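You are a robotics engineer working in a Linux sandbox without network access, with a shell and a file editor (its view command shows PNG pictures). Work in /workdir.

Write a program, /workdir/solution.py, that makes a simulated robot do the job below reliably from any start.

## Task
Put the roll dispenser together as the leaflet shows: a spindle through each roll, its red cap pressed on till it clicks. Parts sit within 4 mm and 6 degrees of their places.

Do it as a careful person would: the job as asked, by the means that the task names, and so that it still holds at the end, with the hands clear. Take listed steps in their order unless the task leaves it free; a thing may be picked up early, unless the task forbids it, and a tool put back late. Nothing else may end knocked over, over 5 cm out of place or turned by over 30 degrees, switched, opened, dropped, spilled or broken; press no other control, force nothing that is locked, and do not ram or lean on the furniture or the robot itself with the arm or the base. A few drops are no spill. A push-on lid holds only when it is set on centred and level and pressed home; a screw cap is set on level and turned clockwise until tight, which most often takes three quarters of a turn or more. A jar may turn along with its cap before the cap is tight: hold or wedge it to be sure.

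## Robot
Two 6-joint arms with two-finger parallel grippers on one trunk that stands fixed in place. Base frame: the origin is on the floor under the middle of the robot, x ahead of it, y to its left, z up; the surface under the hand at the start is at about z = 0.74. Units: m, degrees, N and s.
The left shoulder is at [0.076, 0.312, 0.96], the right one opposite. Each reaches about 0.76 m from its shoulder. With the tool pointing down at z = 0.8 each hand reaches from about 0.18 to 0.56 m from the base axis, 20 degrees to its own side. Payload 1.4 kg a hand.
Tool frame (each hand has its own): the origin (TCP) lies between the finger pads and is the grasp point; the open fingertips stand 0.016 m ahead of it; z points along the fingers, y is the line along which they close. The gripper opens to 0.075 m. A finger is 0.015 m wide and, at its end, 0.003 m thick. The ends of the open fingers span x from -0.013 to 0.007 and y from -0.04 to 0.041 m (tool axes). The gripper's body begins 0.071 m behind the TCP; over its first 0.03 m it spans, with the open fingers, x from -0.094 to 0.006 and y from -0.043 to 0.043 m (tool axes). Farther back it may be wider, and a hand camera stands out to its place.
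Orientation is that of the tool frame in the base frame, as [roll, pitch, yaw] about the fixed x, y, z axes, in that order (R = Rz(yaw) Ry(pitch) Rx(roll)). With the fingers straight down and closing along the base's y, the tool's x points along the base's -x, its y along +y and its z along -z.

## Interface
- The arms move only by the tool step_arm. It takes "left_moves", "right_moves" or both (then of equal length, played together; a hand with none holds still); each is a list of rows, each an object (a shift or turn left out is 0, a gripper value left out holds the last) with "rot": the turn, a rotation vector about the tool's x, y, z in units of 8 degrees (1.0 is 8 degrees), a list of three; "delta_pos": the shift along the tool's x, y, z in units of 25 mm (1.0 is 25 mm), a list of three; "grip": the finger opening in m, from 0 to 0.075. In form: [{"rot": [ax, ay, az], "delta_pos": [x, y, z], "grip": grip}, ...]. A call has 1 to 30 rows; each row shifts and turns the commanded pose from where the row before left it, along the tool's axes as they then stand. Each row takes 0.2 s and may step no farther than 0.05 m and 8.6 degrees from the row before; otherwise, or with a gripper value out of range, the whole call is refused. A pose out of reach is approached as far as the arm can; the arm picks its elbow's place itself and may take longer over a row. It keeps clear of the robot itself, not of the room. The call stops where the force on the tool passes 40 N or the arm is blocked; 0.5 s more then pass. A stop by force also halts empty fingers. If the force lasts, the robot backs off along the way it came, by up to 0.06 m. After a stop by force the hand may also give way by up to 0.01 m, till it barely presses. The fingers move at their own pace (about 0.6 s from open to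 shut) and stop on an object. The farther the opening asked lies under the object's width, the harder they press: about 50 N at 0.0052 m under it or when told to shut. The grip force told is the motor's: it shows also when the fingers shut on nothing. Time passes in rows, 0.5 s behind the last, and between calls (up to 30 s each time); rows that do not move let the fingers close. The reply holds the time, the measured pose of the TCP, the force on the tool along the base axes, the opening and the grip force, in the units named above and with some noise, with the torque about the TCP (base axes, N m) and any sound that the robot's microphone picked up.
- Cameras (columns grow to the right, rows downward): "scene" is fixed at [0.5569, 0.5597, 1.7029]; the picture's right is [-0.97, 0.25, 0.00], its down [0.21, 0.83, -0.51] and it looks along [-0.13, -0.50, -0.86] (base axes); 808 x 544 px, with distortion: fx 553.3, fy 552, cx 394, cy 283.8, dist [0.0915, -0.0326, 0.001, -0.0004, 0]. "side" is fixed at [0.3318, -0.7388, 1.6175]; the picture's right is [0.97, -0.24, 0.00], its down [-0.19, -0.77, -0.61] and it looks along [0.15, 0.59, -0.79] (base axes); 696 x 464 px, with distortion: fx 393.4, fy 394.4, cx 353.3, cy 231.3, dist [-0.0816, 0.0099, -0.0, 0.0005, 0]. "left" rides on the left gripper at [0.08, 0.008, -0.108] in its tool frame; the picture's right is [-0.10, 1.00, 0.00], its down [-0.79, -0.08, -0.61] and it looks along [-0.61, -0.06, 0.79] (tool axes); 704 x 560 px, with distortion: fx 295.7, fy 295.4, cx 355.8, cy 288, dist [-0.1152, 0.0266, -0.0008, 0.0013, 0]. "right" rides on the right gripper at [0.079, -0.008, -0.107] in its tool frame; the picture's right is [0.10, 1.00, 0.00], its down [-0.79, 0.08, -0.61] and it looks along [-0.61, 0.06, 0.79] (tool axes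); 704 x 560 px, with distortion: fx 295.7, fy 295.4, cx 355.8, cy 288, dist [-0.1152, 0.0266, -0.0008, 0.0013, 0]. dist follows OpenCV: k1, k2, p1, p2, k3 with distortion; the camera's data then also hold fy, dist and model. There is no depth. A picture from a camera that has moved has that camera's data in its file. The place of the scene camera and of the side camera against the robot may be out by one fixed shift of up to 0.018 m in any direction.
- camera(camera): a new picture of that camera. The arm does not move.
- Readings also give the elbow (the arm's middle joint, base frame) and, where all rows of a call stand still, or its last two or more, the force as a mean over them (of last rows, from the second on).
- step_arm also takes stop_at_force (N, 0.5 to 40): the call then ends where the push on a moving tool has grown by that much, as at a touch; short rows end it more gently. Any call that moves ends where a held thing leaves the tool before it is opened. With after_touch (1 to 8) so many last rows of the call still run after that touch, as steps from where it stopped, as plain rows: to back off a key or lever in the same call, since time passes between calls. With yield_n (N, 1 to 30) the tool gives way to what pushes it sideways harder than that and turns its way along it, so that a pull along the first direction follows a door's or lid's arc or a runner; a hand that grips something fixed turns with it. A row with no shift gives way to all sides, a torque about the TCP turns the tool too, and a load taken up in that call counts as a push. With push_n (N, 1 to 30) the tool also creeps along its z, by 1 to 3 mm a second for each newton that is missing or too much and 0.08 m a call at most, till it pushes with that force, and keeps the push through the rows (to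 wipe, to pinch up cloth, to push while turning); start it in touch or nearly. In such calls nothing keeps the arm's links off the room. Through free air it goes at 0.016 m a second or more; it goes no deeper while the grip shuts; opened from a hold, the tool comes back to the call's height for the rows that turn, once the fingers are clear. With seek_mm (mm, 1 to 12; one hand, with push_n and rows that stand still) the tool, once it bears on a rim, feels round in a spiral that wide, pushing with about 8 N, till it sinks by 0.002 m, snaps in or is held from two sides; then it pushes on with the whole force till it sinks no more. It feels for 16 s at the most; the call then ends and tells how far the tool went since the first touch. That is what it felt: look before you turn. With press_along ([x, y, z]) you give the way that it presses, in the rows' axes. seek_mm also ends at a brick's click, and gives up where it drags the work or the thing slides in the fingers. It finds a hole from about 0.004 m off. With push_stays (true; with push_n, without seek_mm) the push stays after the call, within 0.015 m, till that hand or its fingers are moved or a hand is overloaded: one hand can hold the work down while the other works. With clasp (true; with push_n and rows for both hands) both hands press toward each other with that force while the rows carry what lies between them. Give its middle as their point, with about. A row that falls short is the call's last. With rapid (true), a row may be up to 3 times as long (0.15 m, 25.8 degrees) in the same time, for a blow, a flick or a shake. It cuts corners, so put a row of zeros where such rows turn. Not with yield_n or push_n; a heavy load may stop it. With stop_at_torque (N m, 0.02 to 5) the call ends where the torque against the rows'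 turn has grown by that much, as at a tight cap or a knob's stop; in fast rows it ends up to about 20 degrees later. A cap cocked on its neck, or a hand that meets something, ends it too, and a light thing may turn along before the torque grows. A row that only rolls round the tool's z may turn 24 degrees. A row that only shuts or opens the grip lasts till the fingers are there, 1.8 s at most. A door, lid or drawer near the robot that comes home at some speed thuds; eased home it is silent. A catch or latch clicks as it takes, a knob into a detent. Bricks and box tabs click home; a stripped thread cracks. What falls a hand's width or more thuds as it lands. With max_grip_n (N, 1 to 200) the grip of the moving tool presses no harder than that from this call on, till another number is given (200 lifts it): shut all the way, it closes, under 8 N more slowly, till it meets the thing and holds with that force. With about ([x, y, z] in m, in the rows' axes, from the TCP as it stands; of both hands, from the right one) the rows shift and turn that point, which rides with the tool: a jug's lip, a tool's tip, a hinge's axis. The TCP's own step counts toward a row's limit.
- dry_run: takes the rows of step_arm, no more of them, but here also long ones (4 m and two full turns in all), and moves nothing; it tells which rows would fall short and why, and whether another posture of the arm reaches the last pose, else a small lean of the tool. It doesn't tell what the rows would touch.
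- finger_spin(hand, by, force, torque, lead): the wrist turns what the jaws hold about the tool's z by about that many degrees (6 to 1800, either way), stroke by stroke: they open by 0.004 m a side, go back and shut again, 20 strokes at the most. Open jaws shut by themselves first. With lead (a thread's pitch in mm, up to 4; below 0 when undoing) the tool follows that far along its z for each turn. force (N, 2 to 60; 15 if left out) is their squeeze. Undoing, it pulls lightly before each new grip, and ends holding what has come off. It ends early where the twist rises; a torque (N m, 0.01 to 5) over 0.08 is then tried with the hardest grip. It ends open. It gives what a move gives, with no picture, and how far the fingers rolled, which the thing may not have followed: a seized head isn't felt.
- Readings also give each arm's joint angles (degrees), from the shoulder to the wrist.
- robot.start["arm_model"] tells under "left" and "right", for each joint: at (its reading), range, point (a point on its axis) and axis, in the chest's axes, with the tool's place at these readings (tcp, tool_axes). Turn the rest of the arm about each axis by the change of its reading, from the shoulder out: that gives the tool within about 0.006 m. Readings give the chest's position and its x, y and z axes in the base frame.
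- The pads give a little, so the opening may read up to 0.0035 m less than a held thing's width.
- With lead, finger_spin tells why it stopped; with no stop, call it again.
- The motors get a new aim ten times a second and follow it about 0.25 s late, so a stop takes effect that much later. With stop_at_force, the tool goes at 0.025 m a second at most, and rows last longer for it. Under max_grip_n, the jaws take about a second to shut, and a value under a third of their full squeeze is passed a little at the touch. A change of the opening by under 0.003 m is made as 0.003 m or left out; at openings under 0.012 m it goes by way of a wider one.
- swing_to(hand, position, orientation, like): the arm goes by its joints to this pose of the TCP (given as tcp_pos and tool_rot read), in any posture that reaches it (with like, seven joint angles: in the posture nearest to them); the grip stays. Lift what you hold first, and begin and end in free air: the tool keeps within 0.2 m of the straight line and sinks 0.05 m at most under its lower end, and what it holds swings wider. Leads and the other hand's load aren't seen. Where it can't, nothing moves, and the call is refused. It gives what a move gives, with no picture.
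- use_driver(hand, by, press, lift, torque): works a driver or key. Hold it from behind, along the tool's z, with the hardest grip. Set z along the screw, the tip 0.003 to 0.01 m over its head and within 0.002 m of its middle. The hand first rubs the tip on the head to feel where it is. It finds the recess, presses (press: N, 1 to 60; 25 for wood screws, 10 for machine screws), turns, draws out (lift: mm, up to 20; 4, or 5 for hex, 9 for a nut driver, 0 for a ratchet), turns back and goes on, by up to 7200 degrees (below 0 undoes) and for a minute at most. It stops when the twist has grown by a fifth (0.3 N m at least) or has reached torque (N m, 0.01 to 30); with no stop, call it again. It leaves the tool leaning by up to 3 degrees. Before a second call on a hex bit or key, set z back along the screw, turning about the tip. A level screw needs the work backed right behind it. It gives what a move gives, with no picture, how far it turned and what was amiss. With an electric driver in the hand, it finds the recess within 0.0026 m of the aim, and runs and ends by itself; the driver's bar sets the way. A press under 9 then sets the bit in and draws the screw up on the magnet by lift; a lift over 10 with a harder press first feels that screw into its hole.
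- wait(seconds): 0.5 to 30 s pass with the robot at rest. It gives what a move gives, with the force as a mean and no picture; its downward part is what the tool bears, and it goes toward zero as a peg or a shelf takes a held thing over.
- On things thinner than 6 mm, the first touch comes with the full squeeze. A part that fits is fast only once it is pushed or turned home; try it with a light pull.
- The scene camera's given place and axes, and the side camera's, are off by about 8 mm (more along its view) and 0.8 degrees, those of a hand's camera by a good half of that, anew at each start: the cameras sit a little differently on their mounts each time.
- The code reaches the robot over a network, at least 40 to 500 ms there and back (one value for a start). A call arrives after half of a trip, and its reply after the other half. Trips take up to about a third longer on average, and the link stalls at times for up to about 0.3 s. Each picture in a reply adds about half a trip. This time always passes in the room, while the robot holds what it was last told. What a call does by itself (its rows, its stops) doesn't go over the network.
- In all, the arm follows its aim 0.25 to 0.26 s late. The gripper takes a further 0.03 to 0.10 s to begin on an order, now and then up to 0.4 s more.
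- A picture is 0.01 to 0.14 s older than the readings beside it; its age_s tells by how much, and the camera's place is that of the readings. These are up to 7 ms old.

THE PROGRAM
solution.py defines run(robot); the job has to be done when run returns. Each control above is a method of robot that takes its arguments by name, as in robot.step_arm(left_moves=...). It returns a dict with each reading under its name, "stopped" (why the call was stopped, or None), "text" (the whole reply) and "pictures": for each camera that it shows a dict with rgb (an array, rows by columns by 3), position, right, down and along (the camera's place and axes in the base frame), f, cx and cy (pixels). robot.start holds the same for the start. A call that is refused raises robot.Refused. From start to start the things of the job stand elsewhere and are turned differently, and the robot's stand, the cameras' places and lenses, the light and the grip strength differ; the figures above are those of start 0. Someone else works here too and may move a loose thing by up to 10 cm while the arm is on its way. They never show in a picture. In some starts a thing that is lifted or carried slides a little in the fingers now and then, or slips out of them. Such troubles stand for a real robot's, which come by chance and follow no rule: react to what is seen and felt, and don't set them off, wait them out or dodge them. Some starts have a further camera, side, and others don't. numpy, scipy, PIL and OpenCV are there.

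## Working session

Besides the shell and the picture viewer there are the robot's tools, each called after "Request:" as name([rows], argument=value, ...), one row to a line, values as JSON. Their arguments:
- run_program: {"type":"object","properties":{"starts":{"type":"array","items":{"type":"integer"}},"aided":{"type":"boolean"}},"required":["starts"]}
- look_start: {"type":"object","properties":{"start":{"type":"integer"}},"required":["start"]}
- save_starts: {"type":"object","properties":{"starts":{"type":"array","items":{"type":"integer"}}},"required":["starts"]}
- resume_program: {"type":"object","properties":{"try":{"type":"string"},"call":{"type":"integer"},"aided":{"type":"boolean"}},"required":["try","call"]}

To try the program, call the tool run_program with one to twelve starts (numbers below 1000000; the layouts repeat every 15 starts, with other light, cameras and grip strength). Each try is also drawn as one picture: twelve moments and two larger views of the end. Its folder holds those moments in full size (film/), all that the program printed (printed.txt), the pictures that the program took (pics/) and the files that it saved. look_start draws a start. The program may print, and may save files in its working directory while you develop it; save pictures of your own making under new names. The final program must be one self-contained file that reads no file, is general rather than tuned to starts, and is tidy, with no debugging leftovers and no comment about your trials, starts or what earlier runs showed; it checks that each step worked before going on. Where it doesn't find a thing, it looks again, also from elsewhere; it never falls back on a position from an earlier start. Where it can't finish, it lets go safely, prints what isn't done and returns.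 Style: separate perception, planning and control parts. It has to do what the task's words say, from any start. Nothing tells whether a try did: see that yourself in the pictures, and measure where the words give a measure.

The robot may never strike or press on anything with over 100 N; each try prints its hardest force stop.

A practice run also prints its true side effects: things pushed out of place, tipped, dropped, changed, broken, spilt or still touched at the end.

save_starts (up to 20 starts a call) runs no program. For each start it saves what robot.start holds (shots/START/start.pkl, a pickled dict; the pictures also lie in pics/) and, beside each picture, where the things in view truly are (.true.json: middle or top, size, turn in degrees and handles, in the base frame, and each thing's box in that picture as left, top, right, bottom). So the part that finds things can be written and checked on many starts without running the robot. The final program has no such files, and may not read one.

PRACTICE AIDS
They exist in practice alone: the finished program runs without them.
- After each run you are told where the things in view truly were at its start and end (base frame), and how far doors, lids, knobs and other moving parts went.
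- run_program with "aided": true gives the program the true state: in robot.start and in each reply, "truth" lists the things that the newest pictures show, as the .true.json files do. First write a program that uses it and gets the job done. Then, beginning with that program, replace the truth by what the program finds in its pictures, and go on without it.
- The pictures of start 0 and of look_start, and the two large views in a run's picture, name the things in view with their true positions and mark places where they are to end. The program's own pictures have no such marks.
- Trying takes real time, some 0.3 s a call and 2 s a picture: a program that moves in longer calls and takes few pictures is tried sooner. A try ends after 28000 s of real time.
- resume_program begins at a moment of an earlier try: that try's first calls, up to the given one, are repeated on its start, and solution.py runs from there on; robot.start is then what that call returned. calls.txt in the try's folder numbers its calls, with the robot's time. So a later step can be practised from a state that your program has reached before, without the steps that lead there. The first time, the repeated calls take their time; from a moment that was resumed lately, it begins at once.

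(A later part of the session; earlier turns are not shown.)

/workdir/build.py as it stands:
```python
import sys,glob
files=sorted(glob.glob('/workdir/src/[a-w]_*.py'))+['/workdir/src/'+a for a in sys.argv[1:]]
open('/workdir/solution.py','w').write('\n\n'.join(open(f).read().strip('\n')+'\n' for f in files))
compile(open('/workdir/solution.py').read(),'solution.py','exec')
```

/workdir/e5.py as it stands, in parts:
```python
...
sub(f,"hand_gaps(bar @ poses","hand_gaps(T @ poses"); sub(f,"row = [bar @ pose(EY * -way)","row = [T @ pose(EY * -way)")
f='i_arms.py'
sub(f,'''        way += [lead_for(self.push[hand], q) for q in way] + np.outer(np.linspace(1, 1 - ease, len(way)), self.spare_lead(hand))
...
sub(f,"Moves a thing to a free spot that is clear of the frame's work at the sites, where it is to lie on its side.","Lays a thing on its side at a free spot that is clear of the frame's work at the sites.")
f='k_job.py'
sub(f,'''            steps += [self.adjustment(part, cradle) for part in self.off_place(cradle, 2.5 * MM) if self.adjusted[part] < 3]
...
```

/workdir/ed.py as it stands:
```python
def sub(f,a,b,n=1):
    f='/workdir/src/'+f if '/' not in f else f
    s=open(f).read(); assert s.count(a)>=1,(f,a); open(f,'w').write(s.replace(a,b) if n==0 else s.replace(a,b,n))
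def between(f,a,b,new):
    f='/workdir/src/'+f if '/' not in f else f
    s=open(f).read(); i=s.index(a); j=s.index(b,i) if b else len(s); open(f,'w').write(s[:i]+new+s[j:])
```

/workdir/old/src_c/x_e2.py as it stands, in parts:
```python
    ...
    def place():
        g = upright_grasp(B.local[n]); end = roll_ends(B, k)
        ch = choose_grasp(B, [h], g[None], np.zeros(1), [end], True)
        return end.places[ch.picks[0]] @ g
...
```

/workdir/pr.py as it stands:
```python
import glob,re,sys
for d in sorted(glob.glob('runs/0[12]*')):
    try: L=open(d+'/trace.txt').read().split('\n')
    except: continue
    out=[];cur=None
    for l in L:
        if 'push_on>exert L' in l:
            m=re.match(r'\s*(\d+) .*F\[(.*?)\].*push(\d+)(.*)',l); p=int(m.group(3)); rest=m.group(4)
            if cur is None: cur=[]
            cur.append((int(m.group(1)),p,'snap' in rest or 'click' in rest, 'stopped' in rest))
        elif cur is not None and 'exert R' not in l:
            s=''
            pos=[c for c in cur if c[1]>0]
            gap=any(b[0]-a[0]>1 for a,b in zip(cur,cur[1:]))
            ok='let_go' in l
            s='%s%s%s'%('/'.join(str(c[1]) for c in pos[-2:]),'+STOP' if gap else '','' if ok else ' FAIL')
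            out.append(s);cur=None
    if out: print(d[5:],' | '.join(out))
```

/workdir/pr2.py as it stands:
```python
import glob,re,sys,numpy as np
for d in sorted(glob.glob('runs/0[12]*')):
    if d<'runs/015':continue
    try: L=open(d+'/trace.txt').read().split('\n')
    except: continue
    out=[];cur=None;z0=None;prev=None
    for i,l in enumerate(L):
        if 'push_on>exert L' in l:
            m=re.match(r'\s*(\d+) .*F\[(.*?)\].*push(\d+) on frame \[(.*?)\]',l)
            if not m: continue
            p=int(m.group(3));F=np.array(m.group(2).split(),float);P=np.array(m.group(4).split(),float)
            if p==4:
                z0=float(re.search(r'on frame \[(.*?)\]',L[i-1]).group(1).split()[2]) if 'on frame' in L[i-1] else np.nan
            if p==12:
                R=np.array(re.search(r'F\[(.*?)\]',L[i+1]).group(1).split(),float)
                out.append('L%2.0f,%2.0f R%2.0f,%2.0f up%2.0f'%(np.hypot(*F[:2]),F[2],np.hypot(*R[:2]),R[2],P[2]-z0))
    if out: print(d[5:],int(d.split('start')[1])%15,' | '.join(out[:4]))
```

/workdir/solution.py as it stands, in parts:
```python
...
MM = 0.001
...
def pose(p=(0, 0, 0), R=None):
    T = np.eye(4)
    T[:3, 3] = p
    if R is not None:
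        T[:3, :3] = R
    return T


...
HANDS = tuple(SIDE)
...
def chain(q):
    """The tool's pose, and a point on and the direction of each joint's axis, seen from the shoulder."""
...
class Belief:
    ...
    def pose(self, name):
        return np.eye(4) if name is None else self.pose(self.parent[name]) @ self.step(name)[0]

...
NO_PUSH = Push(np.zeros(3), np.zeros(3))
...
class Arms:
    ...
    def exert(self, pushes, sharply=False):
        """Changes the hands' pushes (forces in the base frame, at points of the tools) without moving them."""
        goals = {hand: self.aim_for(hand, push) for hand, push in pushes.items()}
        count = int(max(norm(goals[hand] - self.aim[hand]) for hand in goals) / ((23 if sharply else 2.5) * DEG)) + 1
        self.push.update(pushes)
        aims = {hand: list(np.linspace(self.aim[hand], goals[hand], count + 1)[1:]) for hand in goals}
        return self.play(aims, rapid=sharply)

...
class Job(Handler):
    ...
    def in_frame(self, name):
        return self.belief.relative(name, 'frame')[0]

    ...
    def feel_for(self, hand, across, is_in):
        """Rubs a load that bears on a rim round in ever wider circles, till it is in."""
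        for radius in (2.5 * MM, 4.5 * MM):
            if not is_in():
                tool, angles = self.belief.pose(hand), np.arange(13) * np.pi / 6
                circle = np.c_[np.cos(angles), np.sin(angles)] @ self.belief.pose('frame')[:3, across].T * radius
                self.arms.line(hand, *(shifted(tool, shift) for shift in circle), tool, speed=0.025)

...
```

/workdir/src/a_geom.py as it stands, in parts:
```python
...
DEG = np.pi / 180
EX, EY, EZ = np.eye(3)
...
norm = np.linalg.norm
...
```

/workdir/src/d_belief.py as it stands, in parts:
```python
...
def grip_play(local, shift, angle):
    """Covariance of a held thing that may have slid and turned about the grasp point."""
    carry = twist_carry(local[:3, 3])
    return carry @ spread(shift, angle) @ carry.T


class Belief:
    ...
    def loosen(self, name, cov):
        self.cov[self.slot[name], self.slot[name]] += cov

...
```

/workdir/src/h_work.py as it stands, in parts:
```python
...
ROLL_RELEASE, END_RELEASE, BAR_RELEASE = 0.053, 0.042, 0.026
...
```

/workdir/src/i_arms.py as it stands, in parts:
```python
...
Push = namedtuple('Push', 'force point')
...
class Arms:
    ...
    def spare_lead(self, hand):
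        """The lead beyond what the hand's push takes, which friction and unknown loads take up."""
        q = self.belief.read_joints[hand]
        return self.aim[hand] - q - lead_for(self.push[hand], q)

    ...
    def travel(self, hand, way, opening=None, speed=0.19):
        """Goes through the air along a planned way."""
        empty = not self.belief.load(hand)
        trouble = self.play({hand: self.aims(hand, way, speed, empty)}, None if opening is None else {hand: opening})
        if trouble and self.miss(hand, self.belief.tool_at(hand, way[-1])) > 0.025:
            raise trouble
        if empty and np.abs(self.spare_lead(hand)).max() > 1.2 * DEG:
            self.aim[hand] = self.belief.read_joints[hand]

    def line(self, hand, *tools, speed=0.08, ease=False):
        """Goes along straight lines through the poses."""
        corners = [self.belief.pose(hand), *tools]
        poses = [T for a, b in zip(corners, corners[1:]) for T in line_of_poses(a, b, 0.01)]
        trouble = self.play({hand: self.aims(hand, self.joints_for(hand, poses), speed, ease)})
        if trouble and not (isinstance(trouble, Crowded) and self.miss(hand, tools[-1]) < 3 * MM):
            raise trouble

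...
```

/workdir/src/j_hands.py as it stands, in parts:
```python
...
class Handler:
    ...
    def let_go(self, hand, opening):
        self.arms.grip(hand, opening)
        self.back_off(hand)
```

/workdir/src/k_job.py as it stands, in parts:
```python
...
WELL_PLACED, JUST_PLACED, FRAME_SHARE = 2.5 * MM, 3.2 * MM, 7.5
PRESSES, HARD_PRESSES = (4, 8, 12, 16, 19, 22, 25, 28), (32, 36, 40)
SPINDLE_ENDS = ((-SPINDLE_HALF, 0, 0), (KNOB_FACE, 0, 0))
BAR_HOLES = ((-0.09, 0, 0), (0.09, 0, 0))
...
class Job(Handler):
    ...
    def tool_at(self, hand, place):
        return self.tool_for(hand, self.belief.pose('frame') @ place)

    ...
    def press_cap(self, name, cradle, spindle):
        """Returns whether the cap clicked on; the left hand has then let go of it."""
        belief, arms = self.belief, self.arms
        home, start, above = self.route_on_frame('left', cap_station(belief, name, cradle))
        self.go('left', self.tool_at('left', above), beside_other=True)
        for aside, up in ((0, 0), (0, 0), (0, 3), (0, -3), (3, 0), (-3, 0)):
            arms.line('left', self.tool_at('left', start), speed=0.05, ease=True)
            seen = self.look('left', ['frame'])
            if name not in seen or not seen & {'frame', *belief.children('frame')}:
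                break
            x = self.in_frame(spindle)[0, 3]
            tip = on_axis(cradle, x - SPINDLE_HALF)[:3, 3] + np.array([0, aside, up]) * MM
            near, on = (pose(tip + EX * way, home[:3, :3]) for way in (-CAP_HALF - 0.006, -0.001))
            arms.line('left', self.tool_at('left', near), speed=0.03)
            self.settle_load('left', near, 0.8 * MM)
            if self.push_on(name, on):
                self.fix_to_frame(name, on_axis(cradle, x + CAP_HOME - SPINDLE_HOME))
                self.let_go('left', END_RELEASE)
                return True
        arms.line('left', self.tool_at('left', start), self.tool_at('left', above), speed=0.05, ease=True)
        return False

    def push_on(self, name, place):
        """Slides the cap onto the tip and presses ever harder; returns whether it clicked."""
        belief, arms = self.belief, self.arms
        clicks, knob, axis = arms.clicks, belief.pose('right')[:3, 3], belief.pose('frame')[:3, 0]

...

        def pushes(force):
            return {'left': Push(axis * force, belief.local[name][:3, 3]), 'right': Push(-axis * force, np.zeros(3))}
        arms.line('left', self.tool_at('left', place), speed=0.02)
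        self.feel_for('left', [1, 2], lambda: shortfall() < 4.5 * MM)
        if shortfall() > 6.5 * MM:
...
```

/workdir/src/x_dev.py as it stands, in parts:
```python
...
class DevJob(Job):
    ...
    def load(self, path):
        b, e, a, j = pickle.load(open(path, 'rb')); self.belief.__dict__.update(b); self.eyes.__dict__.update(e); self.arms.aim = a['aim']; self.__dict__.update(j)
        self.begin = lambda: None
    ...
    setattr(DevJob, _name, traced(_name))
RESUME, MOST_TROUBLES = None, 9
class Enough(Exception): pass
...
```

```bash
cd /workdir; cat > e6.py <<'EOF'
from ed import *
sub('k_job.py','''        def pushes(force):
            return {'left': Push(axis * force, belief.local[name][:3, 3]), 'right': Push(-axis * force, np.zeros(3))}
''','''        def pushes(force):
            return {'left': Push((axis - EZ * PRESS_DIP) * force, belief.local[name][:3, 3]),
                    'right': Push((-axis - EZ * PRESS_DIP) * force, np.zeros(3))}
''')
sub('k_job.py','''PRESSES, HARD_PRESSES = (4, 8, 12, 16, 19, 22, 25, 28), (32, 36, 40)
''','''# The forces that press a cap on, and the share of them that bears down to keep the spindle in its slots.
PRESSES, HARD_PRESSES, PRESS_DIP = (4, 8, 12, 16, 19, 22, 25, 28), (32, 36, 40), 0.22
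''')
sub('k_job.py','''                self.let_go('left', END_RELEASE)
                return True
        arms.line('left', self.tool_at('left', start), self.tool_at('left', above), speed=0.05, ease=True)
        return False
''','''                self.let_go('left', END_RELEASE)
                return True
            arms.line('left', self.tool_at('left', start), speed=0.05, ease=True)
            arms.drop_stale_lead('left')
            arms.line('left', self.tool_at('left', start), self.tool_at('left', above), speed=0.05)
            belief.loosen(name, 9 * grip_play(belief.local[name], (1, 0.1, 0.5), (0.1, 1, 0.25)))
        arms.line('left', self.tool_at('left', above), speed=0.05)
        return False
''')
sub('i_arms.py','''        if empty and np.abs(self.spare_lead(hand)).max() > 1.2 * DEG:
            self.aim[hand] = self.belief.read_joints[hand]
''','''        if empty:
            self.drop_stale_lead(hand)

    def drop_stale_lead(self, hand):
        """A stop shifts the aim by an unknown amount; a light hand in free air shows where it has got to."""
        if np.abs(self.spare_lead(hand)).max() > 1.2 * DEG:
            self.aim[hand] = self.belief.read_joints[hand]
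''')
EOF
python3 e6.py; grep -n -A8 "def grip_play" src/*.py; grep -n -B2 -A12 "def grasped" src/d_belief.py; grep -n -A8 "def upright_grasp" src/*.py; grep -n "grip_play" src/*.py
```

```text
src/d_belief.py:37:def grip_play(local, shift, angle):
src/d_belief.py-38-    """Covariance of a held thing that may have slid and turned about the grasp point."""
src/d_belief.py-39-    carry = twist_carry(local[:3, 3])
src/d_belief.py-40-    return carry @ spread(shift, angle) @ carry.T
src/d_belief.py-41-
src/d_belief.py-42-
src/d_belief.py-43-class Belief:
src/d_belief.py-44-    """A tree of uncertain poses with one joint covariance (an iterated Kalman filter).
src/d_belief.py-45-
102-        return spread((0.5, 0.1, 0.1), 0.05)
103-
104:    def grasped(self, name, hand):
105-        """The closing jaws centre a thing between them and square it to their faces."""
106-        T = self.relative(name, hand)[0]
107-        self.fallen.pop(name, None)
108-        if name != 'frame':
109-            along, across = unit(T[:3, 0] * (1, 0, 1)), EY if T[1, 1] > 0 else -EY
110-            T = pose(T[:3, 3] * (1, 0, 1), np.c_[along, across, np.cross(along, across)])
111-        self.put(name, hand, T, grip_play(T, (1.5, 0.5, 1.5), (0.7, 1.0, 0.5)))
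112-
113-    def laid_down(self, name):
114-        T = self.pose(name)
115-        self.put(name, None, flat_pose(*T[:2, 3], 0, heading(T)) @ stance(name), lying(3, 2))
116-
src/g_plan.py:253:def upright_grasp(local):
src/g_plan.py-254-    """The tool as seen from the round thing in it, rolled about the thing's axis till it stands above."""
src/g_plan.py-255-    grasp = inverse(local)
src/g_plan.py-256-    return spun(EX * -np.arctan2(grasp[1, 2], -grasp[2, 2])) @ grasp
src/d_belief.py:37:def grip_play(local, shift, angle):
src/d_belief.py:99:            return grip_play(self.local[name], shift, angle)
src/d_belief.py:111:        self.put(name, hand, T, grip_play(T, (1.5, 0.5, 1.5), (0.7, 1.0, 0.5)))
src/f_eyes.py:324:            belief.put(thing, hand, T, grip_play(T, (12, 0.5, 6), (1, 6, 1)))
src/k_job.py:152:            belief.loosen(load, sag ** 2 * grip_play(belief.local[load], (1, 0.1, 0.5), (0.1, 1, 0.25)))
src/k_job.py:417:            belief.loosen(name, 9 * grip_play(belief.local[name], (1, 0.1, 0.5), (0.1, 1, 0.25)))
```

```bash
cd /workdir; sed -n 88,103p src/d_belief.py; python3 - <<'EOF'
from ed import *
sub('k_job.py','''            belief.loosen(name, 9 * grip_play(belief.local[name], (1, 0.1, 0.5), (0.1, 1, 0.25)))
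''','')
EOF
python3 build.py x_dev.py; sed -i "s#^RESUME, MOST_TROUBLES = None, 9#RESUME, MOST_TROUBLES = '/workdir/runs/024_start95/step234.pkl', 3#" solution.py; grep -n "^RESUME" solution.py; ls runs/024_start95/step*.pkl; sed -n 230,238p runs/024_start95/calls.txt | cut -c1-150
```

```text
        """Notes where a part fell; till it is grasped again, it may lie anyhow."""
        self.forget(name)
        if name in PARTS and name in self.lost_at:
            self.fallen[name] = self.lost_at[name]

    def play(self, name, wide):
        """How far a thing may have crept since it was last seen or, if wide, have been nudged."""
        if self.parent[name] is None:
            return lying(12 if name == 'frame' else 8, 5) if wide else spread((0.2, 0.2, 0.05), (0.02, 0.02, 0.08))
        if self.parent[name] in HANDS:
            shift, angle = ((7, 0.5, 5), (1.5, 7, 1)) if wide else ((0.4, 0.1, 0.4), (0.1, 0.4, 0.1))
            return grip_play(self.local[name], shift, angle)
        if wide:
            return spread((5, 0.5, 0.5), 0.3) if name in (*ROLLS, 'bar') else spread((10, 2, 2), 1.0)
        return spread((0.5, 0.1, 0.1), 0.05)

3095:RESUME, MOST_TROUBLES = '/workdir/runs/024_start95/step234.pkl', 3
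runs/024_start95/step107.pkl
runs/024_start95/step141.pkl
runs/024_start95/step151.pkl
runs/024_start95/step16.pkl
runs/024_start95/step186.pkl
runs/024_start95/step198.pkl
runs/024_start95/step234.pkl
runs/024_start95/step31.pkl
runs/024_start95/step322.pkl
runs/024_start95/step378.pkl
runs/024_start95/step412.pkl
runs/024_start95/step45.pkl
runs/024_start95/step455.pkl
runs/024_start95/step72.pkl
runs/024_start95/step91.pkl
230 442.4 s step_arm
231 443.7 s step_arm
232 445.2 s step_arm
233 446.9 s step_arm
234 447.1 s camera
235 452.8 s step_arm
236 452.9 s camera
237 456.7 s step_arm
238 457.6 s step_arm
```

Request:
resume_program(try="024_start95", call=234, aided=true)

```text
start 95: the program ran to its end; ended at 867 s after 256 calls; force stops 2, the hardest at 45 N; side effects: none; picture: runs/025_start95/film.png
truly, at the start (base frame, m): dispenser frame middle [0.359, -0.227, 0.769], turned 93.0 degrees; baking paper refill middle [0.553, -0.114, 0.762], turned -92.0 degrees; cling film refill middle [0.62, -0.061, 0.762], turned -91.0 degrees; food bag refill middle [0.466, 0.202, 0.762], turned -178.0 degrees; spindle middle [0.351, -0.517, 0.761], turned -24.0 degrees; spindle middle [0.406, -0.541, 0.761], turned -24.0 degrees; spindle middle [0.461, -0.566, 0.761], turned -24.0 degrees; guide bar middle [0.542, -0.806, 0.751], turned 177.0 degrees; end cap middle [0.345, 0.057, 0.754], turned -23.0 degrees; end cap middle [0.445, 0.137, 0.754], turned 17.0 degrees; end cap middle [0.571, 0.088, 0.754], turned -6.0 degrees; red label screen middle [0.457, 0.475, 0.746], turned -85.0 degrees; yellow label screen middle [0.542, 0.497, 0.746], turned -93.0 degrees; spindle rest middle [0.41, -0.531, 0.752], turned -114.0 degrees
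truly, at the end (base frame, m): dispenser frame middle [0.346, -0.169, 0.769], turned -70.0 degrees; baking paper refill middle [0.304, -0.184, 0.776], turned -71.0 degrees; cling film refill middle [0.362, -0.163, 0.776], turned 109.0 degrees; food bag refill middle [0.418, -0.143, 0.776], turned 110.0 degrees; spindle middle [0.307, -0.189, 0.776], turned 19.0 degrees; spindle middle [0.363, -0.168, 0.776], turned -161.0 degrees; spindle middle [0.419, -0.148, 0.776], turned -161.0 degrees; guide bar middle [0.263, -0.199, 0.765], turned 110.0 degrees; end cap middle [0.319, -0.044, 0.776], turned 19.0 degrees; end cap middle [0.263, -0.066, 0.776], turned 19.0 degrees; end cap middle [0.376, -0.024, 0.776], turned 19.0 degrees; spindle rest middle [0.41, -0.531, 0.752], turned -114.0 degrees; red label screen middle [0.457, 0.475, 0.746], turned -85.0 degrees; yellow label screen middle [0.542, 0.497, 0.746], turned -93.0 degrees
truly, parts that move: sample box inner wall turns from 90 (shut) to 0 (open) degrees: -0 at the start, -0 to -0 on the way, -0 at the end; sample box wall top turns from 90 (shut) to 0 (open) degrees: -0 at the start, -0 to -0 on the way, -0 at the end
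Setback Trouble('the cap does not click on') call 38
Setback Trouble('the bar is no longer in the right hand') call 209
The dispenser is put together.
```

```bash
cd /workdir; python3 pr.py | tail -2; python3 pr2.py | tail -1; sed -n 1,75p runs/025_start95/trace.txt | cut -c1-200; grep -n "====\|TROUBLE\|END" runs/025_start95/trace.txt
```

```text
024_start95 8/12+STOP FAIL | 12/16+STOP FAIL | 12/16 | 8/12+STOP FAIL | 12/16 | 8/12+STOP
025_start95 12/16+STOP FAIL | 12/16+STOP | 12/16 | 12/16
025_start95 5 L15, 0 R12, 2 up 5 | L12, 0 R16, 2 up 6 | L18, 0 R17, 5 up 2 | L14, 1 R14, 6 up 3
==== fit_cap() after call 0 t447
  1 t451 approach>go>travel L n13 at[442 183 808] F[1 0 0] w43.7 lead[0 0 0 0 0 0] push0   
2 LOOK left by confirm 1.6s frame:6,-2,2/0 white:6,-2,1/-1 brown:6,-2,1/-1 bar:4,-7,-1/0 c1:10,-1,0/-1 c2:10,0,0/0 c3:8,0,-1/0
  3 t454 close_in>descend>line L n3 at[446 165 784] F[-3  0  2] w43.7 lead[ 0  0  0 -1  1  0] push0   
  4 t455 descend>settle>line L n1 at[447 162 781] F[-2  1  0] w43.7 lead[ 0  0  0 -1  0  0] push0   
  5 t457 close_in>descend>line L n3 at[452 146 758] F[-1  1  1] w43.7 lead[0 0 0 0 0 0] push0   
  6 t458 take>close_in>grip L n1 at[452 146 758] F[-3  0  2] w26.9 lead[0 0 0 0 0 0] push0   
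  7 t459 fetch>lift>line L n5 at[454 146 815] F[ 1  1 -2] w26.9 lead[0 0 0 0 0 0] push0   
  8 t462 approach>go>travel R n7 at[ 372 -346  841] F[-3  1  0] w44.9 lead[ 0  1 -1  0  0  0] push0   
9 LOOK right by confirm 1.6s frame:6,-2,2/-1 rest:4,-4,0/0 green:7,-1,1/-1 white:6,-1,1/-1 brown:6,-1,1/-1 s1:5,-2,2/0 s2:6,-2,1/179 s3:7,-2,2/179
  10 t465 close_in>descend>line R n3 at[ 369 -333  810] F[-1  1  1] w44.9 lead[ 0  0 -1  0  0  0] push0   
  11 t466 close_in>descend>line R n3 at[ 365 -323  782] F[-1  0  1] w44.9 lead[0 0 0 0 0 0] push0   
  12 t467 descend>settle>line R n1 at[ 363 -321  781] F[ 0 -1  0] w44.9 lead[0 0 0 0 0 0] push0   
  13 t468 hold_knob>close_in>grip R n1 at[ 364 -320  782] F[-1 -1  0] w26.7 lead[0 0 0 0 0 0] push0   
  14 t470 press_cap>go>travel L n7 at[266 -43 811] F[ 0 -2  0] w26.9 lead[0 0 0 0 0 1] push0 on frame [-154.2  -43.8   64.9] [57.3 -0.2 -0.2]  
  15 t472 fit_cap>press_cap>line L n4 at[266 -44 782] F[1 0 2] w26.9 lead[0 0 0 0 0 0] push0 on frame [-153.3  -44.4   35.8] [57.3 -0.1 -0. ]  
16 LOOK left by press_cap 1.4s frame:6,-2,2/-1 green:7,-2,0/-1 c2:8,-2,-1/0
  17 t475 fit_cap>press_cap>line L n2 at[269 -49 783] F[0 1 1] w26.9 lead[0 0 0 1 0 0] push0 on frame [-145.7  -43.9   37.3] [57.3 -0.1  0.5]  
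  18 t476 settle_load>settle>line L n1 at[268 -50 782] F[0 2 0] w26.9 lead[0 0 0 0 0 0] push0 on frame [-145.6  -44.8   35.5] [57.3  0.1 -0.3]  
  19 t476 settle_load>settle>line L n1 at[268 -49 781] F[1 0 0] w26.9 lead[0 0 0 0 0 0] push0 on frame [-146.9  -44.5   34.5] [57.3  0.2 -0.3]  
  20 t477 settle_load>settle>line L n1 at[268 -47 780] F[ 0 -1  0] w26.9 lead[0 0 0 0 0 0] push0 on frame [-147.8  -43.7   33.9] [57.3  0.2 -0.2]  
  21 t479 press_cap>push_on>line L n5 at[273 -61 781] F[-2  2  0] w26.7 lead[ 0  0  0 -1  0  0] push0 on frame [-133.9  -44.3   34.5] [57.3 -0.2 -0.8]  
  22 t481 push_on>feel_for>line L n5 at[275 -63 782] F[ 0 -1  0] w26.7 lead[ 0  0  0 -1  0  0] push0 on frame [-130.7  -42.9   35.3] [57.3 -0.  -0.3]  
  23 t482 press_cap>push_on>exert L n2 at[276 -68 785] F[-2  4 -2] w26.7 lead[0 0 0 0 0 0] push4 on frame [-125.6  -43.9   38.8] [57.3 -0.3  0.7]  
  23 t482 press_cap>push_on>exert R n2 at[ 364 -320  782] F[ 2 -3  0] w26.7 lead[0 0 0 0 0 0] push4   
  24 t483 press_cap>push_on>exert L n2 at[275 -70 786] F[-4  9 -2] w26.7 lead[0 0 0 0 0 0] push8 on frame [-124.3  -45.    39.6] [57.3 -0.6  1.2]  
  24 t483 press_cap>push_on>exert R n2 at[ 363 -318  781] F[ 1 -7  1] w26.7 lead[ 0  0 -1  0  0  0] push8   
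  25 t484 press_cap>push_on>exert L n2 at[275 -71 787] F[-6 14  0] w26.7 lead[0 0 1 0 0 0] push12 on frame [-123.1  -45.2   40.6] [57.3 -0.7  1.1]  
  25 t484 press_cap>push_on>exert R n2 at[ 362 -318  781] F[  3 -12   2] w26.7 lead[0 0 0 0 0 0] push12   
  26 t486 press_cap>push_on>exert L n2 at[275 -72 788] F[-8 19  0] w26.7 lead[0 0 1 0 0 0] push16 on frame [-121.9  -45.6   41.5] [57.3 -0.7  1.3]  
  26 t486 press_cap>push_on>exert R n2 at[ 360 -316  781] F[  7 -19   2] w26.7 lead[-1  0 -1  0  0  0] push16   
  28 t488 press_cap>push_on>exert L n2 at[273 -67 786] F[-2  4  2] w26.7 lead[0 0 0 0 0 0] push0 on frame [-127.5  -45.9   39.6] [57.3 -0.4 -0.3]  
  28 t488 press_cap>push_on>exert R n2 at[ 361 -314  779] F[ 1 -4  7] w26.9 lead[0 0 0 0 0 0] push0   
  29 t489 press_cap>push_on>exert L n1 at[273 -68 786] F[-1  5  3] w26.7 lead[0 0 0 0 0 0] push0 on frame [-127.3  -46.    39.5] [57.3 -0.4 -0.3]  
  29 t489 press_cap>push_on>exert R n1 at[ 361 -314  779] F[ 0 -5  8] w26.9 lead[0 0 0 0 0 0] push0   
  30 t491 fit_cap>press_cap>line L n3 at[271 -55 785] F[ 1 -2 -2] w26.7 lead[ 0 -1  0  3  1  0] push0 on frame [-139.5  -43.4   39.5] [57.2 -0.2  2.9]  
  31 t492 fit_cap>press_cap>line L n5 at[265 -45 812] F[-1  0 -1] w26.7 lead[ 0  0 -1  2  0  0] push0 on frame [-151.1  -45.8   65.7] [57.3 -0.2  0.9]  
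  32 t494 fit_cap>press_cap>line L n3 at[265 -45 783] F[0 1 2] w26.7 lead[ 0  0 -1  1  0  0] push0 on frame [-151.1  -46.2   36.7] [57.3 -0.2  0.6]  
33 RETAKE left 1.5s
35 LOOK left by press_cap 3.8s frame:7,-2,2/-1 green:7,-2,0/-1 s2:6,-1,1/-180
  36 t504 fit_cap>press_cap>line L n3 at[266 -43 811] F[ 0  0 -1] w26.7 lead[ 0  0 -1  1  0  0] push0 on frame [-152.5  -44.6   64.4] [57.3  0.2 -0. ]  
  37 t505 fit_cap>let_go>grip R n1 at[ 361 -314  779] F[ 2 -2  0] w41.8 lead[0 0 0 0 0 0] push0   
  38 t507 let_go>back_off>line R n5 at[ 366 -335  837] F[ 0  0 -1] w41.8 lead[ 0 -1  0 -1 -1  0] push0   
TROUBLE Trouble('the cap does not click on') ['attempt', 'method', 'fit_cap']
  39 t508 attempt>empty_hand>exert R n1 at[ 366 -335  837] F[ 1 -1 -2] w41.8 lead[ 0 -1  0 -1 -1  0] push0   
  40 t509 attempt>empty_hand>exert L n1 at[266 -44 812] F[ 0 -1  0] w26.7 lead[ 0  0 -1  1  0  0] push0 on frame [-152.2  -45.    65.7] [57.3 -0.   0.1]  
  41 t511 lay_down>go>travel L n7 at[283 161 807] F[ 0 -1  0] w26.7 lead[0 0 0 1 0 0] push0   
42 RETAKE left 1.4s
44 LOOK left by lay_down 1.5s frame:7,-2,2/-1 brown:5,0,1/-2 bar:4,-7,-1/0 c2:9,0,0/29 c3:8,0,-1/0
  45 t519 empty_hand>lay_down>line L n3 at[278 158 771] F[ 0 -1  2] w26.7 lead[ 0  0  0  1  0 -1] push0   
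  46 t520 empty_hand>lay_down>line L n2 at[278 159 757] F[-3  9 20] w26.7 lead[ 0  0  0  0  2 -1] push0   
  47 t521 lay_down>let_go>grip L n1 at[281 159 757] F[ 0  7 13] w43.7 lead[0 0 0 1 1 0] push0   
  48 t523 let_go>back_off>line L n6 at[280 203 802] F[ 0 -1 -2] w43.7 lead[ 0  0 -1  1  0  0] push0   
49 LOOK left by confirm 1.2s frame:6,-2,2/-1 s1:7,-1,1/-2 s3:7,-3,4/178 c1:9,0,0/0 c2:8,-2,0/0 c3:7,0,0/0
  50 t527 park>retire>travel R n10 at[ 270 -418  970] F[2 0 1] w41.8 lead[ 0 -2  1 -2 -1  0] push0   
  51 t530 park>retire>travel L n13 at[271 420 966] F[-2  0 -1] w43.7 lead[ 0  0 -1  1  1  1] push0   
52 LOOK scene by take_stock 1.2s frame:6,-2,1/-1 green:7,-3,0/-1 white:5,-3,1/-1 s1:8,-4,1/-1 s2:5,-2,0/-180 s3:7,-3,3/179 c1:9,-1,0/0 c2:8,0,0/-1 c3:7,0,-1/0
53 LOOK side by take_stock 0.9s frame:7,-2,1/-1 rest:4,-4,0/0 green:8,-3,0/-1 white:6,-3,0/-1 brown:6,-2,0/-1 bar:4,-6,-1/0 s1:8,-3,2/-1 s2:6,-2,0/-180 s3:8,-2,3/179 c1:9,-1,0/0 c2:8,0,0/-1 c3:7,0,-1/
==== adjust('spindle 1', 2) after call 53 t530
  54 t536 approach>go>travel R n10 at[ 370 -351  844] F[-4  0  1] w44.7 lead[ 0  0  0 -1  1 -1] push0   
55 LOOK right by confirm 1.4s frame:7,-2,1/-1 green:7,-2,0/-1 white:6,-2,0/-1 brown:6,-1,0/-1 s1:8,-2,1/-1 s2:6,-2,0/-180 s3:8,-2,3/179
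  56 t539 close_in>descend>line R n3 at[ 368 -334  809] F[ 1 -1  0] w44.7 lead[0 0 0 0 1 0] push0   
  57 t540 close_in>descend>line R n3 at[ 362 -322  782] F[ 0 -1  0] w44.7 lead[ 0  0 -1  0  1 -1] push0   
  58 t541 descend>settle>line R n1 at[ 365 -323  782] F[-2  0  0] w44.7 lead[ 0  0  0  0  0 -1] push0   
  59 t542 descend>settle>line R n1 at[ 362 -322  781] F[ 2 -1 -1] w44.7 lead[ 0  0  0  0  0 -1] push0   
  60 t543 descend>settle>line R n1 at[ 365 -323  782] F[ 0  0 -1] w44.7 lead[ 0  0  0  0  0 -1] push0   
  61 t544 take>close_in>grip R n1 at[ 365 -323  783] F[1 0 0] w26.9 lead[ 0  0  0  0  0 -1] push0   
  62 t545 method>adjust>line R n1 at[ 365 -322  783] F[ 2 -4  2] w26.9 lead[ 1  0  0  0  0 -1] push0 on frame [-128.8  -40.8   36.3] [115.1 -42.9  36. ]  
  63 t546 adjust>settle>line R n1 at[ 365 -322  782] F[ 2 -6  1] w26.9 lead[ 1  0  0  0  1 -1] push0 on frame [-129.2  -41.5   34.3] [114.8 -42.9  35.7]  
  64 t548 leave>let_go>grip R n1 at[ 365 -322  782] F[-1  0  1] w41.8 lead[ 0  0  0  0  1 -1] push0   
  65 t550 let_go>back_off>line R n5 at[ 372 -348  840] F[-1  1 -1] w41.8 lead[0 0 0 0 0 0] push0   
66 LOOK right by confirm 1.7s frame:7,-2,1/-1 green:7,-2,0/-1 white:6,-2,1/-1 brown:6,-1,0/-1 s1:7,-2,0/-1 s2:6,-3,0/-180 s3:8,-2,3/179
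==== fit_cap() after call 66 t550
  67 t555 approach>go>travel L n12 at[280 201 806] F[0 0 1] w43.7 lead[-1 -1  0  1  0  1] push0   
68 LOOK left by confirm 1.1s frame:7,-3,1/-1 brown:6,-1,0/-1 s1:8,-2,1/-1 c1:9,-1,0/0 c2:8,0,0/0 c3:7,0,-1/0
1:==== fit_cap() after call 0 t447
44:TROUBLE Trouble('the cap does not click on') ['attempt', 'method', 'fit_cap']
59:==== adjust('spindle 1', 2) after call 53 t530
73:==== fit_cap() after call 66 t550
112:==== fit_cap() after call 99 t595
151:==== adjust('green roll', 0) after call 133 t648
166:==== adjust('spindle 2', 1) after call 147 t668
177:==== fit_cap() after call 157 t681
210:==== fit_bar() after call 184 t724
234:TROUBLE Trouble('the bar is no longer in the right hand') ['attempt', 'method', 'fit_bar', 'fetch', 'lift', 'line', 'play', 'play', 'check_loads']
241:==== look_for_fallen('bar',) after call 215 t780
246:==== fit_bar() after call 219 t790
267:==== adjust('green roll', 0) after call 239 t838
278:==== inspect() after call 249 t852
286:END 256 leaflet:(725,-394,741/-76) frame:6,-2,1/-1 rest:4,-4,0/0 green:7,-3,0/-1 white:6,-3,0/0 brown:6,-2,0/0 bar:5,-3,0/-1 s1:6,-1,1/0 s2:5,-1,0/-180 s3:5,-2,3/-180 c1:8,-2,-1/0 c2:8,-2,-1/1 c3:8,-2,-1/0
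```

```bash
cd /workdir; cat > t76.py <<'EOF'
import pickle,sys,glob,numpy as np
np.set_printoptions(precision=1,suppress=True,linewidth=200)
for d in sorted(glob.glob('runs/0[12]*')):
    if d<'runs/015' or 'start80' in d:continue
    try:f=open(d+'/log.pkl','rb')
    except: continue
    prev=None;c=-1;show=0
    while True:
        try:n,kw,r=pickle.load(f)
        except Exception:break
        c+=1
        if kw.get('rapid'):
            rot=[np.linalg.norm(np.sum([m['rot'] for m in kw[h+'_moves']],0))*8 for h in('left','right')]
            sh=[np.linalg.norm(np.sum([m['delta_pos'] for m in kw[h+'_moves']],0))*25 for h in('left','right')]
            print(d[5:],c,'rows',len(kw['left_moves']),np.array(rot),np.array(sh),'F0 %.0f %.0f'%tuple(np.linalg.norm(prev[h+'_wrist_force']) for h in('left','right')),(r['stopped'] or '').replace('the force on the tool passed its limit at','').replace('stopped in','')[:60].split('(the read')[0],r.get('heard'),'dt %.1f'%(r['time']-prev['time']))
        if n!='camera':prev=r
EOF
python3 t76.py
```

```text
015_start38 284 rows 1 [20.4 23.1] [73.9 97.8] F0 20 25  row 1 (left hand):  46 N  snap dt 1.0
015_start55 314 rows 1 [20.9 22.7] [77.  98.5] F0 23 20  row 1 (left hand):  45 N  snap dt 1.0
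018_start61 333 rows 2 [25.4 28. ] [ 94.2 129.2] F0 17 25  row 2 (right hand):  44 N  snap dt 1.5
018_start61 396 rows 2 [25.7 27.6] [101.3 127.8] F0 18 24  row 2 (right hand):  46 N  snap dt 1.4
018_start68 268 rows 1 [20.5 22.9] [70.1 94.1] F0 22 25  row 1 (left hand):  44 N  snap dt 1.4
018_start69 309 rows 2 [20.5 27.9] [ 73.9 118.3] F0 16 17  row 2 (right hand):  45 N  snap dt 1.2
019_start86 318 rows 1 [21.7 15.1] [83.9 49.6] F0 20 21  row 1 (right hand):  47 N  snap dt 1.2
020_start81 360 rows 1 [16.3 18.6] [51.4 70.9] F0 25 25  row 1 (right hand):  43 N  snap dt 1.0
020_start85 388 rows 2 [25.3 27.9] [ 92.7 121.1] F0 19 17  row 2 (right hand):  41 N  snap dt 1.0
020_start89 285 rows 2 [27.7 18.2] [121.5  66.3] F0 19 22  row 2 (left hand):  46 N  snap dt 1.4
020_start89 318 rows 2 [34.  22.3] [154.7  79.2] F0 10 15  row 2 (right hand):  44 N  None dt 1.2
020_start89 365 rows 2 [35.8 23.8] [161.5  83.3] F0 12 14  row 2 (left hand):  44 N  None dt 1.4
024_start91 228 rows 1 [15.6 20.3] [58.8 95. ] F0 21 12  row 1 (right hand):  40 N  snap dt 1.2
024_start93 319 rows 1 [11. 19.] [34.5 72.8] F0 23 27  row 1 (left hand):  44 N  snap dt 1.1
024_start95 259 rows 2 [36.3 25. ] [171.3  88.3] F0 12 16  row 2 (left hand):  44 N  None dt 1.3
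024_start95 284 rows 2 [29.1 20.9] [137.7  72.6] F0 17 23  row 2 (right hand):  51 N  None dt 1.2
024_start95 350 rows 2 [35.6 23.9] [164.2  86.3] F0 14 15  row 2 (left hand):  46 N  None dt 1.4
024_start95 405 rows 2 [34.9 22.5] [156.3  82.9] F0 15 16  row 2 (left hand):  47 N  snap dt 1.3
025_start95 27 rows 2 [27.  18.6] [125.4  65.4] F0 20 20  row 2 (left hand):  40 N  None dt 1.3
025_start95 92 rows 2 [26.7 18.4] [124.   64.6] F0 20 18  row 2 (left hand):  45 N  snap dt 1.3
```

```bash
cd /workdir; ls runs | tr '\n' ' '; cat > t77.py <<'EOF'
import pickle,sys,glob,numpy as np
np.set_printoptions(precision=1,suppress=True,linewidth=200)
for d in sorted(glob.glob('runs/0*')):
    if not(d<'runs/015' or d[5:8] in('016','017') or 'start80' in d):continue
    try:f=open(d+'/log.pkl','rb')
    except: continue
    prev=None;c=-1;k=0
    while True:
        try:n,kw,r=pickle.load(f)
        except Exception:break
        c+=1
        if (kw.get('rapid') or 'block' in (r.get('stopped') or '')) and 'left_moves' in kw and 'right_moves' in kw and k<9:
            k+=1
            rot=[np.linalg.norm(np.sum([m['rot'] for m in kw[h+'_moves']],0))*8 for h in('left','right')]
            sh=[np.linalg.norm(np.sum([m['delta_pos'] for m in kw[h+'_moves']],0))*25 for h in('left','right')]
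            print(d[5:],c,kw.get('rapid'),'rows',len(kw['left_moves']),np.array(rot),np.array(sh),'F0 %.0f %.0f'%tuple(np.linalg.norm(prev[h+'_wrist_force']) for h in('left','right')),'F1 %.0f %.0f'%tuple(np.linalg.norm(r[h+'_wrist_force']) for h in('left','right')),(r['stopped'] or '').replace('the force on the tool passed its limit at','').replace('stopped in','')[:130].split('(the read')[0],r.get('heard'),'dt %.1f'%(r['time']-prev['time']))
        if n!='camera':prev=r
EOF
python3 t77.py
```

```text
002_start4 003_start4 004_start2 005_start7 006_start7 007_start7 008_start13 009_start13 010_start13 010_start7 011_start15 011_start16 011_start17 011_start18 011_start19 011_start20 011_start23 011_start25 012_start30 012_start32 012_start33 012_start35 012_start36 012_start40 013_start32 014_start32 015_start31 015_start38 015_start41 015_start42 015_start44 015_start55 016_start45 016_start47 016_start51 016_start52 016_start54 016_start58 017_start31 018_start61 018_start64 018_start67 018_start68 018_start69 018_start73 019_start72 019_start75 019_start78 019_start86 020_start77 020_start80 020_start81 020_start85 020_start87 020_start89 021_start80 022_start80 023_start80 024_start90 024_start91 024_start92 024_start93 024_start94 024_start95 025_start95 011_start16 217 None rows 3 [5.6 6.3] [21.8 29.6] F0 16 22 F1 2 2  row 3 (right hand): the arm was blocked; the commanded pose is now the measured one None dt 1.7
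011_start16 232 None rows 3 [5.7 6.3] [22.4 29.4] F0 19 22 F1 2 1  row 3 (right hand): the arm was blocked; the commanded pose is now the measured one None dt 1.7
011_start16 245 None rows 3 [5.7 6.3] [22.6 29.4] F0 18 12 F1 2 1  row 3 (right hand): the arm was blocked; the commanded pose is now the measured one snap dt 1.6
020_start80 287 True rows 1 [18.1 12.1] [63.7 37.5] F0 27 25 F1 2 2  row 1 (left hand):  43 N  None dt 1.1
020_start80 303 True rows 1 [14.5  9.8] [52.1 30.6] F0 27 28 F1 1 1  row 1 (left hand):  42 N  None dt 1.1
020_start80 320 True rows 1 [11.7  7.9] [41.8 24.5] F0 32 29 F1 1 2  row 1 (left hand):  44 N  None dt 1.2
020_start80 336 True rows 1 [11.1  7.7] [39.6 24. ] F0 27 28 F1 2 2  row 1 (left hand):  45 N  None dt 1.2
020_start80 354 True rows 1 [11.1  7.7] [39.5 24.1] F0 28 27 F1 2 1  row 1 (left hand):  46 N  None dt 1.2
020_start80 371 True rows 1 [11.2  7.8] [39.7 24.2] F0 27 33 F1 2 1  row 1 (left hand):  44 N  None dt 1.2
020_start80 442 True rows 1 [14.4 13.2] [50.  41.9] F0 28 27 F1 1 1  row 1 (left hand):  48 N  None dt 1.2
020_start80 460 True rows 1 [11.5 10.6] [40.4 33.6] F0 32 31 F1 18 15  None dt 1.6
020_start80 470 True rows 2 [34.8 33.6] [116.  108.2] F0 4 4 F1 3 10  row 2 (left hand):  47 N  None dt 1.6
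```

```bash
cd /workdir; cat > src/z_exp.py <<'EOF'
def push_exp(self, name, place):
    belief, arms = self.belief, self.arms
    clicks, knob, axis = arms.clicks, belief.pose('right')[:3, 3], belief.pose('frame')[:3, 0]
    def shortfall():
        return place[0, 3] - self.in_frame(name)[0, 3] + (belief.pose('right')[:3, 3] - knob) @ axis
    def pushes(force):
        return {'left': Push((axis - EZ * PRESS_DIP) * force, belief.local[name][:3, 3]), 'right': Push((-axis - EZ * PRESS_DIP) * force, np.zeros(3))}
    arms.line('left', self.tool_at('left', place), speed=0.02)
    self.feel_for('left', [1, 2], lambda: shortfall() < 4.5 * MM)
    for force in (4, 8, 12, 16, 19, 22, 25, 28, 31, 34):
        t = arms.exert(pushes(force), sharply=force > 16)
        r = arms.reply
        print(force, t, [round(norm((chain(arms.aim[h])[0] - chain(belief.read_joints[h])[0])[:3, 3]), 3) for h in HANDS], r['left_wrist_force'], r['right_wrist_force'], r.get('heard'), r['text'][:150].replace('\n', '|'))
        if t or arms.clicks > clicks: break
    arms.exert(dict.fromkeys(HANDS, NO_PUSH))
    raise SystemExit
DevJob.push_on = push_exp
_run = run
def run(robot):
    try: _run(robot)
    except SystemExit: pass
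EOF
cat build.py; python3 build.py x_dev.py z_exp.py; sed -i "s#^RESUME, MOST_TROUBLES = None, 9#RESUME, MOST_TROUBLES = '/workdir/runs/024_start95/step234.pkl', 3#" solution.py
```

```text
import sys,glob
files=sorted(glob.glob('/workdir/src/[a-w]_*.py'))+['/workdir/src/'+a for a in sys.argv[1:]]
open('/workdir/solution.py','w').write('\n\n'.join(open(f).read().strip('\n')+'\n' for f in files))
compile(open('/workdir/solution.py').read(),'solution.py','exec')
```

Request:
resume_program(try="024_start95", call=234, aided=true)

```text
start 95: the program ran to its end; ended at 493 s after 30 calls; force stops 0; side effects: dp spindle is still touched; dp cap is still touched; picture: runs/026_start95/film.png
truly, at the start (base frame, m): dispenser frame middle [0.359, -0.227, 0.769], turned 93.0 degrees; baking paper refill middle [0.553, -0.114, 0.762], turned -92.0 degrees; cling film refill middle [0.62, -0.061, 0.762], turned -91.0 degrees; food bag refill middle [0.466, 0.202, 0.762], turned -178.0 degrees; spindle middle [0.351, -0.517, 0.761], turned -24.0 degrees; spindle middle [0.406, -0.541, 0.761], turned -24.0 degrees; spindle middle [0.461, -0.566, 0.761], turned -24.0 degrees; guide bar middle [0.542, -0.806, 0.751], turned 177.0 degrees; end cap middle [0.345, 0.057, 0.754], turned -23.0 degrees; end cap middle [0.445, 0.137, 0.754], turned 17.0 degrees; end cap middle [0.571, 0.088, 0.754], turned -6.0 degrees; red label screen middle [0.457, 0.475, 0.746], turned -85.0 degrees; yellow label screen middle [0.542, 0.497, 0.746], turned -93.0 degrees; spindle rest middle [0.41, -0.531, 0.752], turned -114.0 degrees
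truly, at the end (base frame, m): dispenser frame middle [0.356, -0.18, 0.769], turned -70.0 degrees; baking paper refill middle [0.313, -0.194, 0.776], turned -70.0 degrees; cling film refill middle [0.371, -0.173, 0.776], turned 110.0 degrees; food bag refill middle [0.427, -0.155, 0.776], turned 110.0 degrees; spindle middle [0.316, -0.199, 0.777], turned 17.0 degrees; spindle middle [0.372, -0.179, 0.776], turned -160.0 degrees; spindle middle [0.428, -0.159, 0.776], turned -160.0 degrees; guide bar middle [0.542, -0.806, 0.751], turned 177.0 degrees; end cap middle [0.345, 0.057, 0.754], turned -23.0 degrees; end cap middle [0.272, -0.076, 0.778], turned 18.0 degrees; end cap middle [0.571, 0.088, 0.754], turned -6.0 degrees; spindle rest middle [0.41, -0.531, 0.752], turned -114.0 degrees; leaflet middle [0.81, -0.363, 0.873], turned -75.0 degrees
4 None [np.float64(0.016), np.float64(0.01)] [-1.3, 4.0, -1.6] [3.1, -8.2, 2.1] None time: 485.2|left_tcp_pos: [0.2811, -0.0642, 0.7763]|left_tool_rot: [177.8, 36.8, 105.3]|left_wrist_force: [-1.3, 4.0, -1.6]|left_ft_torque: [-0.01, 0.
8 None [np.float64(0.036), np.float64(0.021)] [-2.4, 8.3, -0.6] [4.7, -11.1, 4.0] None time: 486.4|left_tcp_pos: [0.2808, -0.0655, 0.777]|left_tool_rot: [177.8, 37.2, 105.1]|left_wrist_force: [-2.4, 8.3, -0.6]|left_ft_torque: [-0.05, 0.0
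12 None [np.float64(0.055), np.float64(0.032)] [-3.7, 9.6, -0.2] [4.1, -12.5, 3.1] None time: 487.5|left_tcp_pos: [0.2809, -0.0668, 0.7782]|left_tool_rot: [177.6, 37.2, 105.0]|left_wrist_force: [-3.7, 9.6, -0.2]|left_ft_torque: [0.04, 0.0
16 None [np.float64(0.074), np.float64(0.042)] [-5.5, 16.0, -0.1] [9.4, -19.7, 7.6] None time: 488.6|left_tcp_pos: [0.2816, -0.0679, 0.7786]|left_tool_rot: [177.5, 37.3, 105.0]|left_wrist_force: [-5.5, 16.0, -0.1]|left_ft_torque: [0.03, 0.
19 None [np.float64(0.089), np.float64(0.05)] [-8.1, 20.5, 1.0] [9.3, -24.6, 6.7] None time: 489.5|left_tcp_pos: [0.2817, -0.0688, 0.7793]|left_tool_rot: [177.4, 37.5, 104.9]|left_wrist_force: [-8.1, 20.5, 1.0]|left_ft_torque: [-0.03, -0
22 None [np.float64(0.102), np.float64(0.058)] [-7.0, 20.7, -0.1] [10.3, -28.5, 8.0] snap time: 490.4|left_tcp_pos: [0.282, -0.0705, 0.7803]|left_tool_rot: [177.4, 37.8, 104.9]|left_wrist_force: [-7.0, 20.7, -0.1]|left_ft_torque: [0.18, 0.1
```

```bash
cd /workdir; sed -i 's/if t or arms.clicks > clicks: break/if t: break/; s/r\[.text.\]\[:150\].replace(.\\n., .|.))/r["stopped"])/' src/z_exp.py; grep -n "print\|break" src/z_exp.py; python3 build.py x_dev.py z_exp.py; sed -i "s#^RESUME, MOST_TROUBLES = None, 9#RESUME, MOST_TROUBLES = '/workdir/runs/024_start95/step234.pkl', 3#" solution.py
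```

```text
13:        print(force, t, [round(norm((chain(arms.aim[h])[0] - chain(belief.read_joints[h])[0])[:3, 3]), 3) for h in HANDS], r['left_wrist_force'], r['right_wrist_force'], r.get('heard'), r["stopped"])
14:        if t: break
```

Request:
resume_program(try="024_start95", call=234, aided=true)

```text
start 95: the program ran to its end; ended at 490 s after 30 calls; force stops 0; side effects: dp spindle is still touched; dp cap is still touched; picture: runs/027_start95/film.png
truly, at the start (base frame, m): dispenser frame middle [0.359, -0.227, 0.769], turned 93.0 degrees; baking paper refill middle [0.553, -0.114, 0.762], turned -92.0 degrees; cling film refill middle [0.62, -0.061, 0.762], turned -91.0 degrees; food bag refill middle [0.466, 0.202, 0.762], turned -178.0 degrees; spindle middle [0.351, -0.517, 0.761], turned -24.0 degrees; spindle middle [0.406, -0.541, 0.761], turned -24.0 degrees; spindle middle [0.461, -0.566, 0.761], turned -24.0 degrees; guide bar middle [0.542, -0.806, 0.751], turned 177.0 degrees; end cap middle [0.345, 0.057, 0.754], turned -23.0 degrees; end cap middle [0.445, 0.137, 0.754], turned 17.0 degrees; end cap middle [0.571, 0.088, 0.754], turned -6.0 degrees; red label screen middle [0.457, 0.475, 0.746], turned -85.0 degrees; yellow label screen middle [0.542, 0.497, 0.746], turned -93.0 degrees; spindle rest middle [0.41, -0.531, 0.752], turned -114.0 degrees
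truly, at the end (base frame, m): dispenser frame middle [0.356, -0.18, 0.769], turned -70.0 degrees; baking paper refill middle [0.313, -0.194, 0.776], turned -70.0 degrees; cling film refill middle [0.371, -0.173, 0.776], turned 110.0 degrees; food bag refill middle [0.427, -0.155, 0.776], turned 110.0 degrees; spindle middle [0.316, -0.199, 0.778], turned 14.0 degrees; spindle middle [0.372, -0.179, 0.776], turned -160.0 degrees; spindle middle [0.428, -0.158, 0.776], turned -160.0 degrees; guide bar middle [0.542, -0.806, 0.751], turned 177.0 degrees; end cap middle [0.345, 0.057, 0.754], turned -23.0 degrees; end cap middle [0.271, -0.076, 0.78], turned 15.0 degrees; end cap middle [0.571, 0.088, 0.754], turned -6.0 degrees; spindle rest middle [0.41, -0.531, 0.752], turned -114.0 degrees; leaflet middle [0.81, -0.363, 0.873], turned -75.0 degrees
4 None [np.float64(0.016), np.float64(0.01)] [-3.3, 5.0, 1.1] [-2.0, -4.2, 0.4] None None
8 None [np.float64(0.035), np.float64(0.022)] [-4.5, 9.7, -0.7] [0.4, -6.9, 1.6] None None
12 None [np.float64(0.055), np.float64(0.033)] [-3.3, 10.7, -1.0] [3.0, -13.3, 3.5] None None
16 None [np.float64(0.074), np.float64(0.043)] [-7.1, 17.8, -1.0] [6.7, -18.7, 3.8] None None
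19 None [np.float64(0.089), np.float64(0.05)] [-7.5, 20.0, -0.5] [8.3, -22.4, 6.4] None None
22 None [np.float64(0.103), np.float64(0.058)] [-6.9, 19.7, 1.0] [6.6, -24.3, 6.9] snap None
25 a move was stopped in row 1 (left hand): the arm was blocked; the commanded pose is now the measured one [np.float64(0.0), np.float64(0.0)] [0.7, 0.2, 1.1] [2.5, -6.4, 6.2] None None
```

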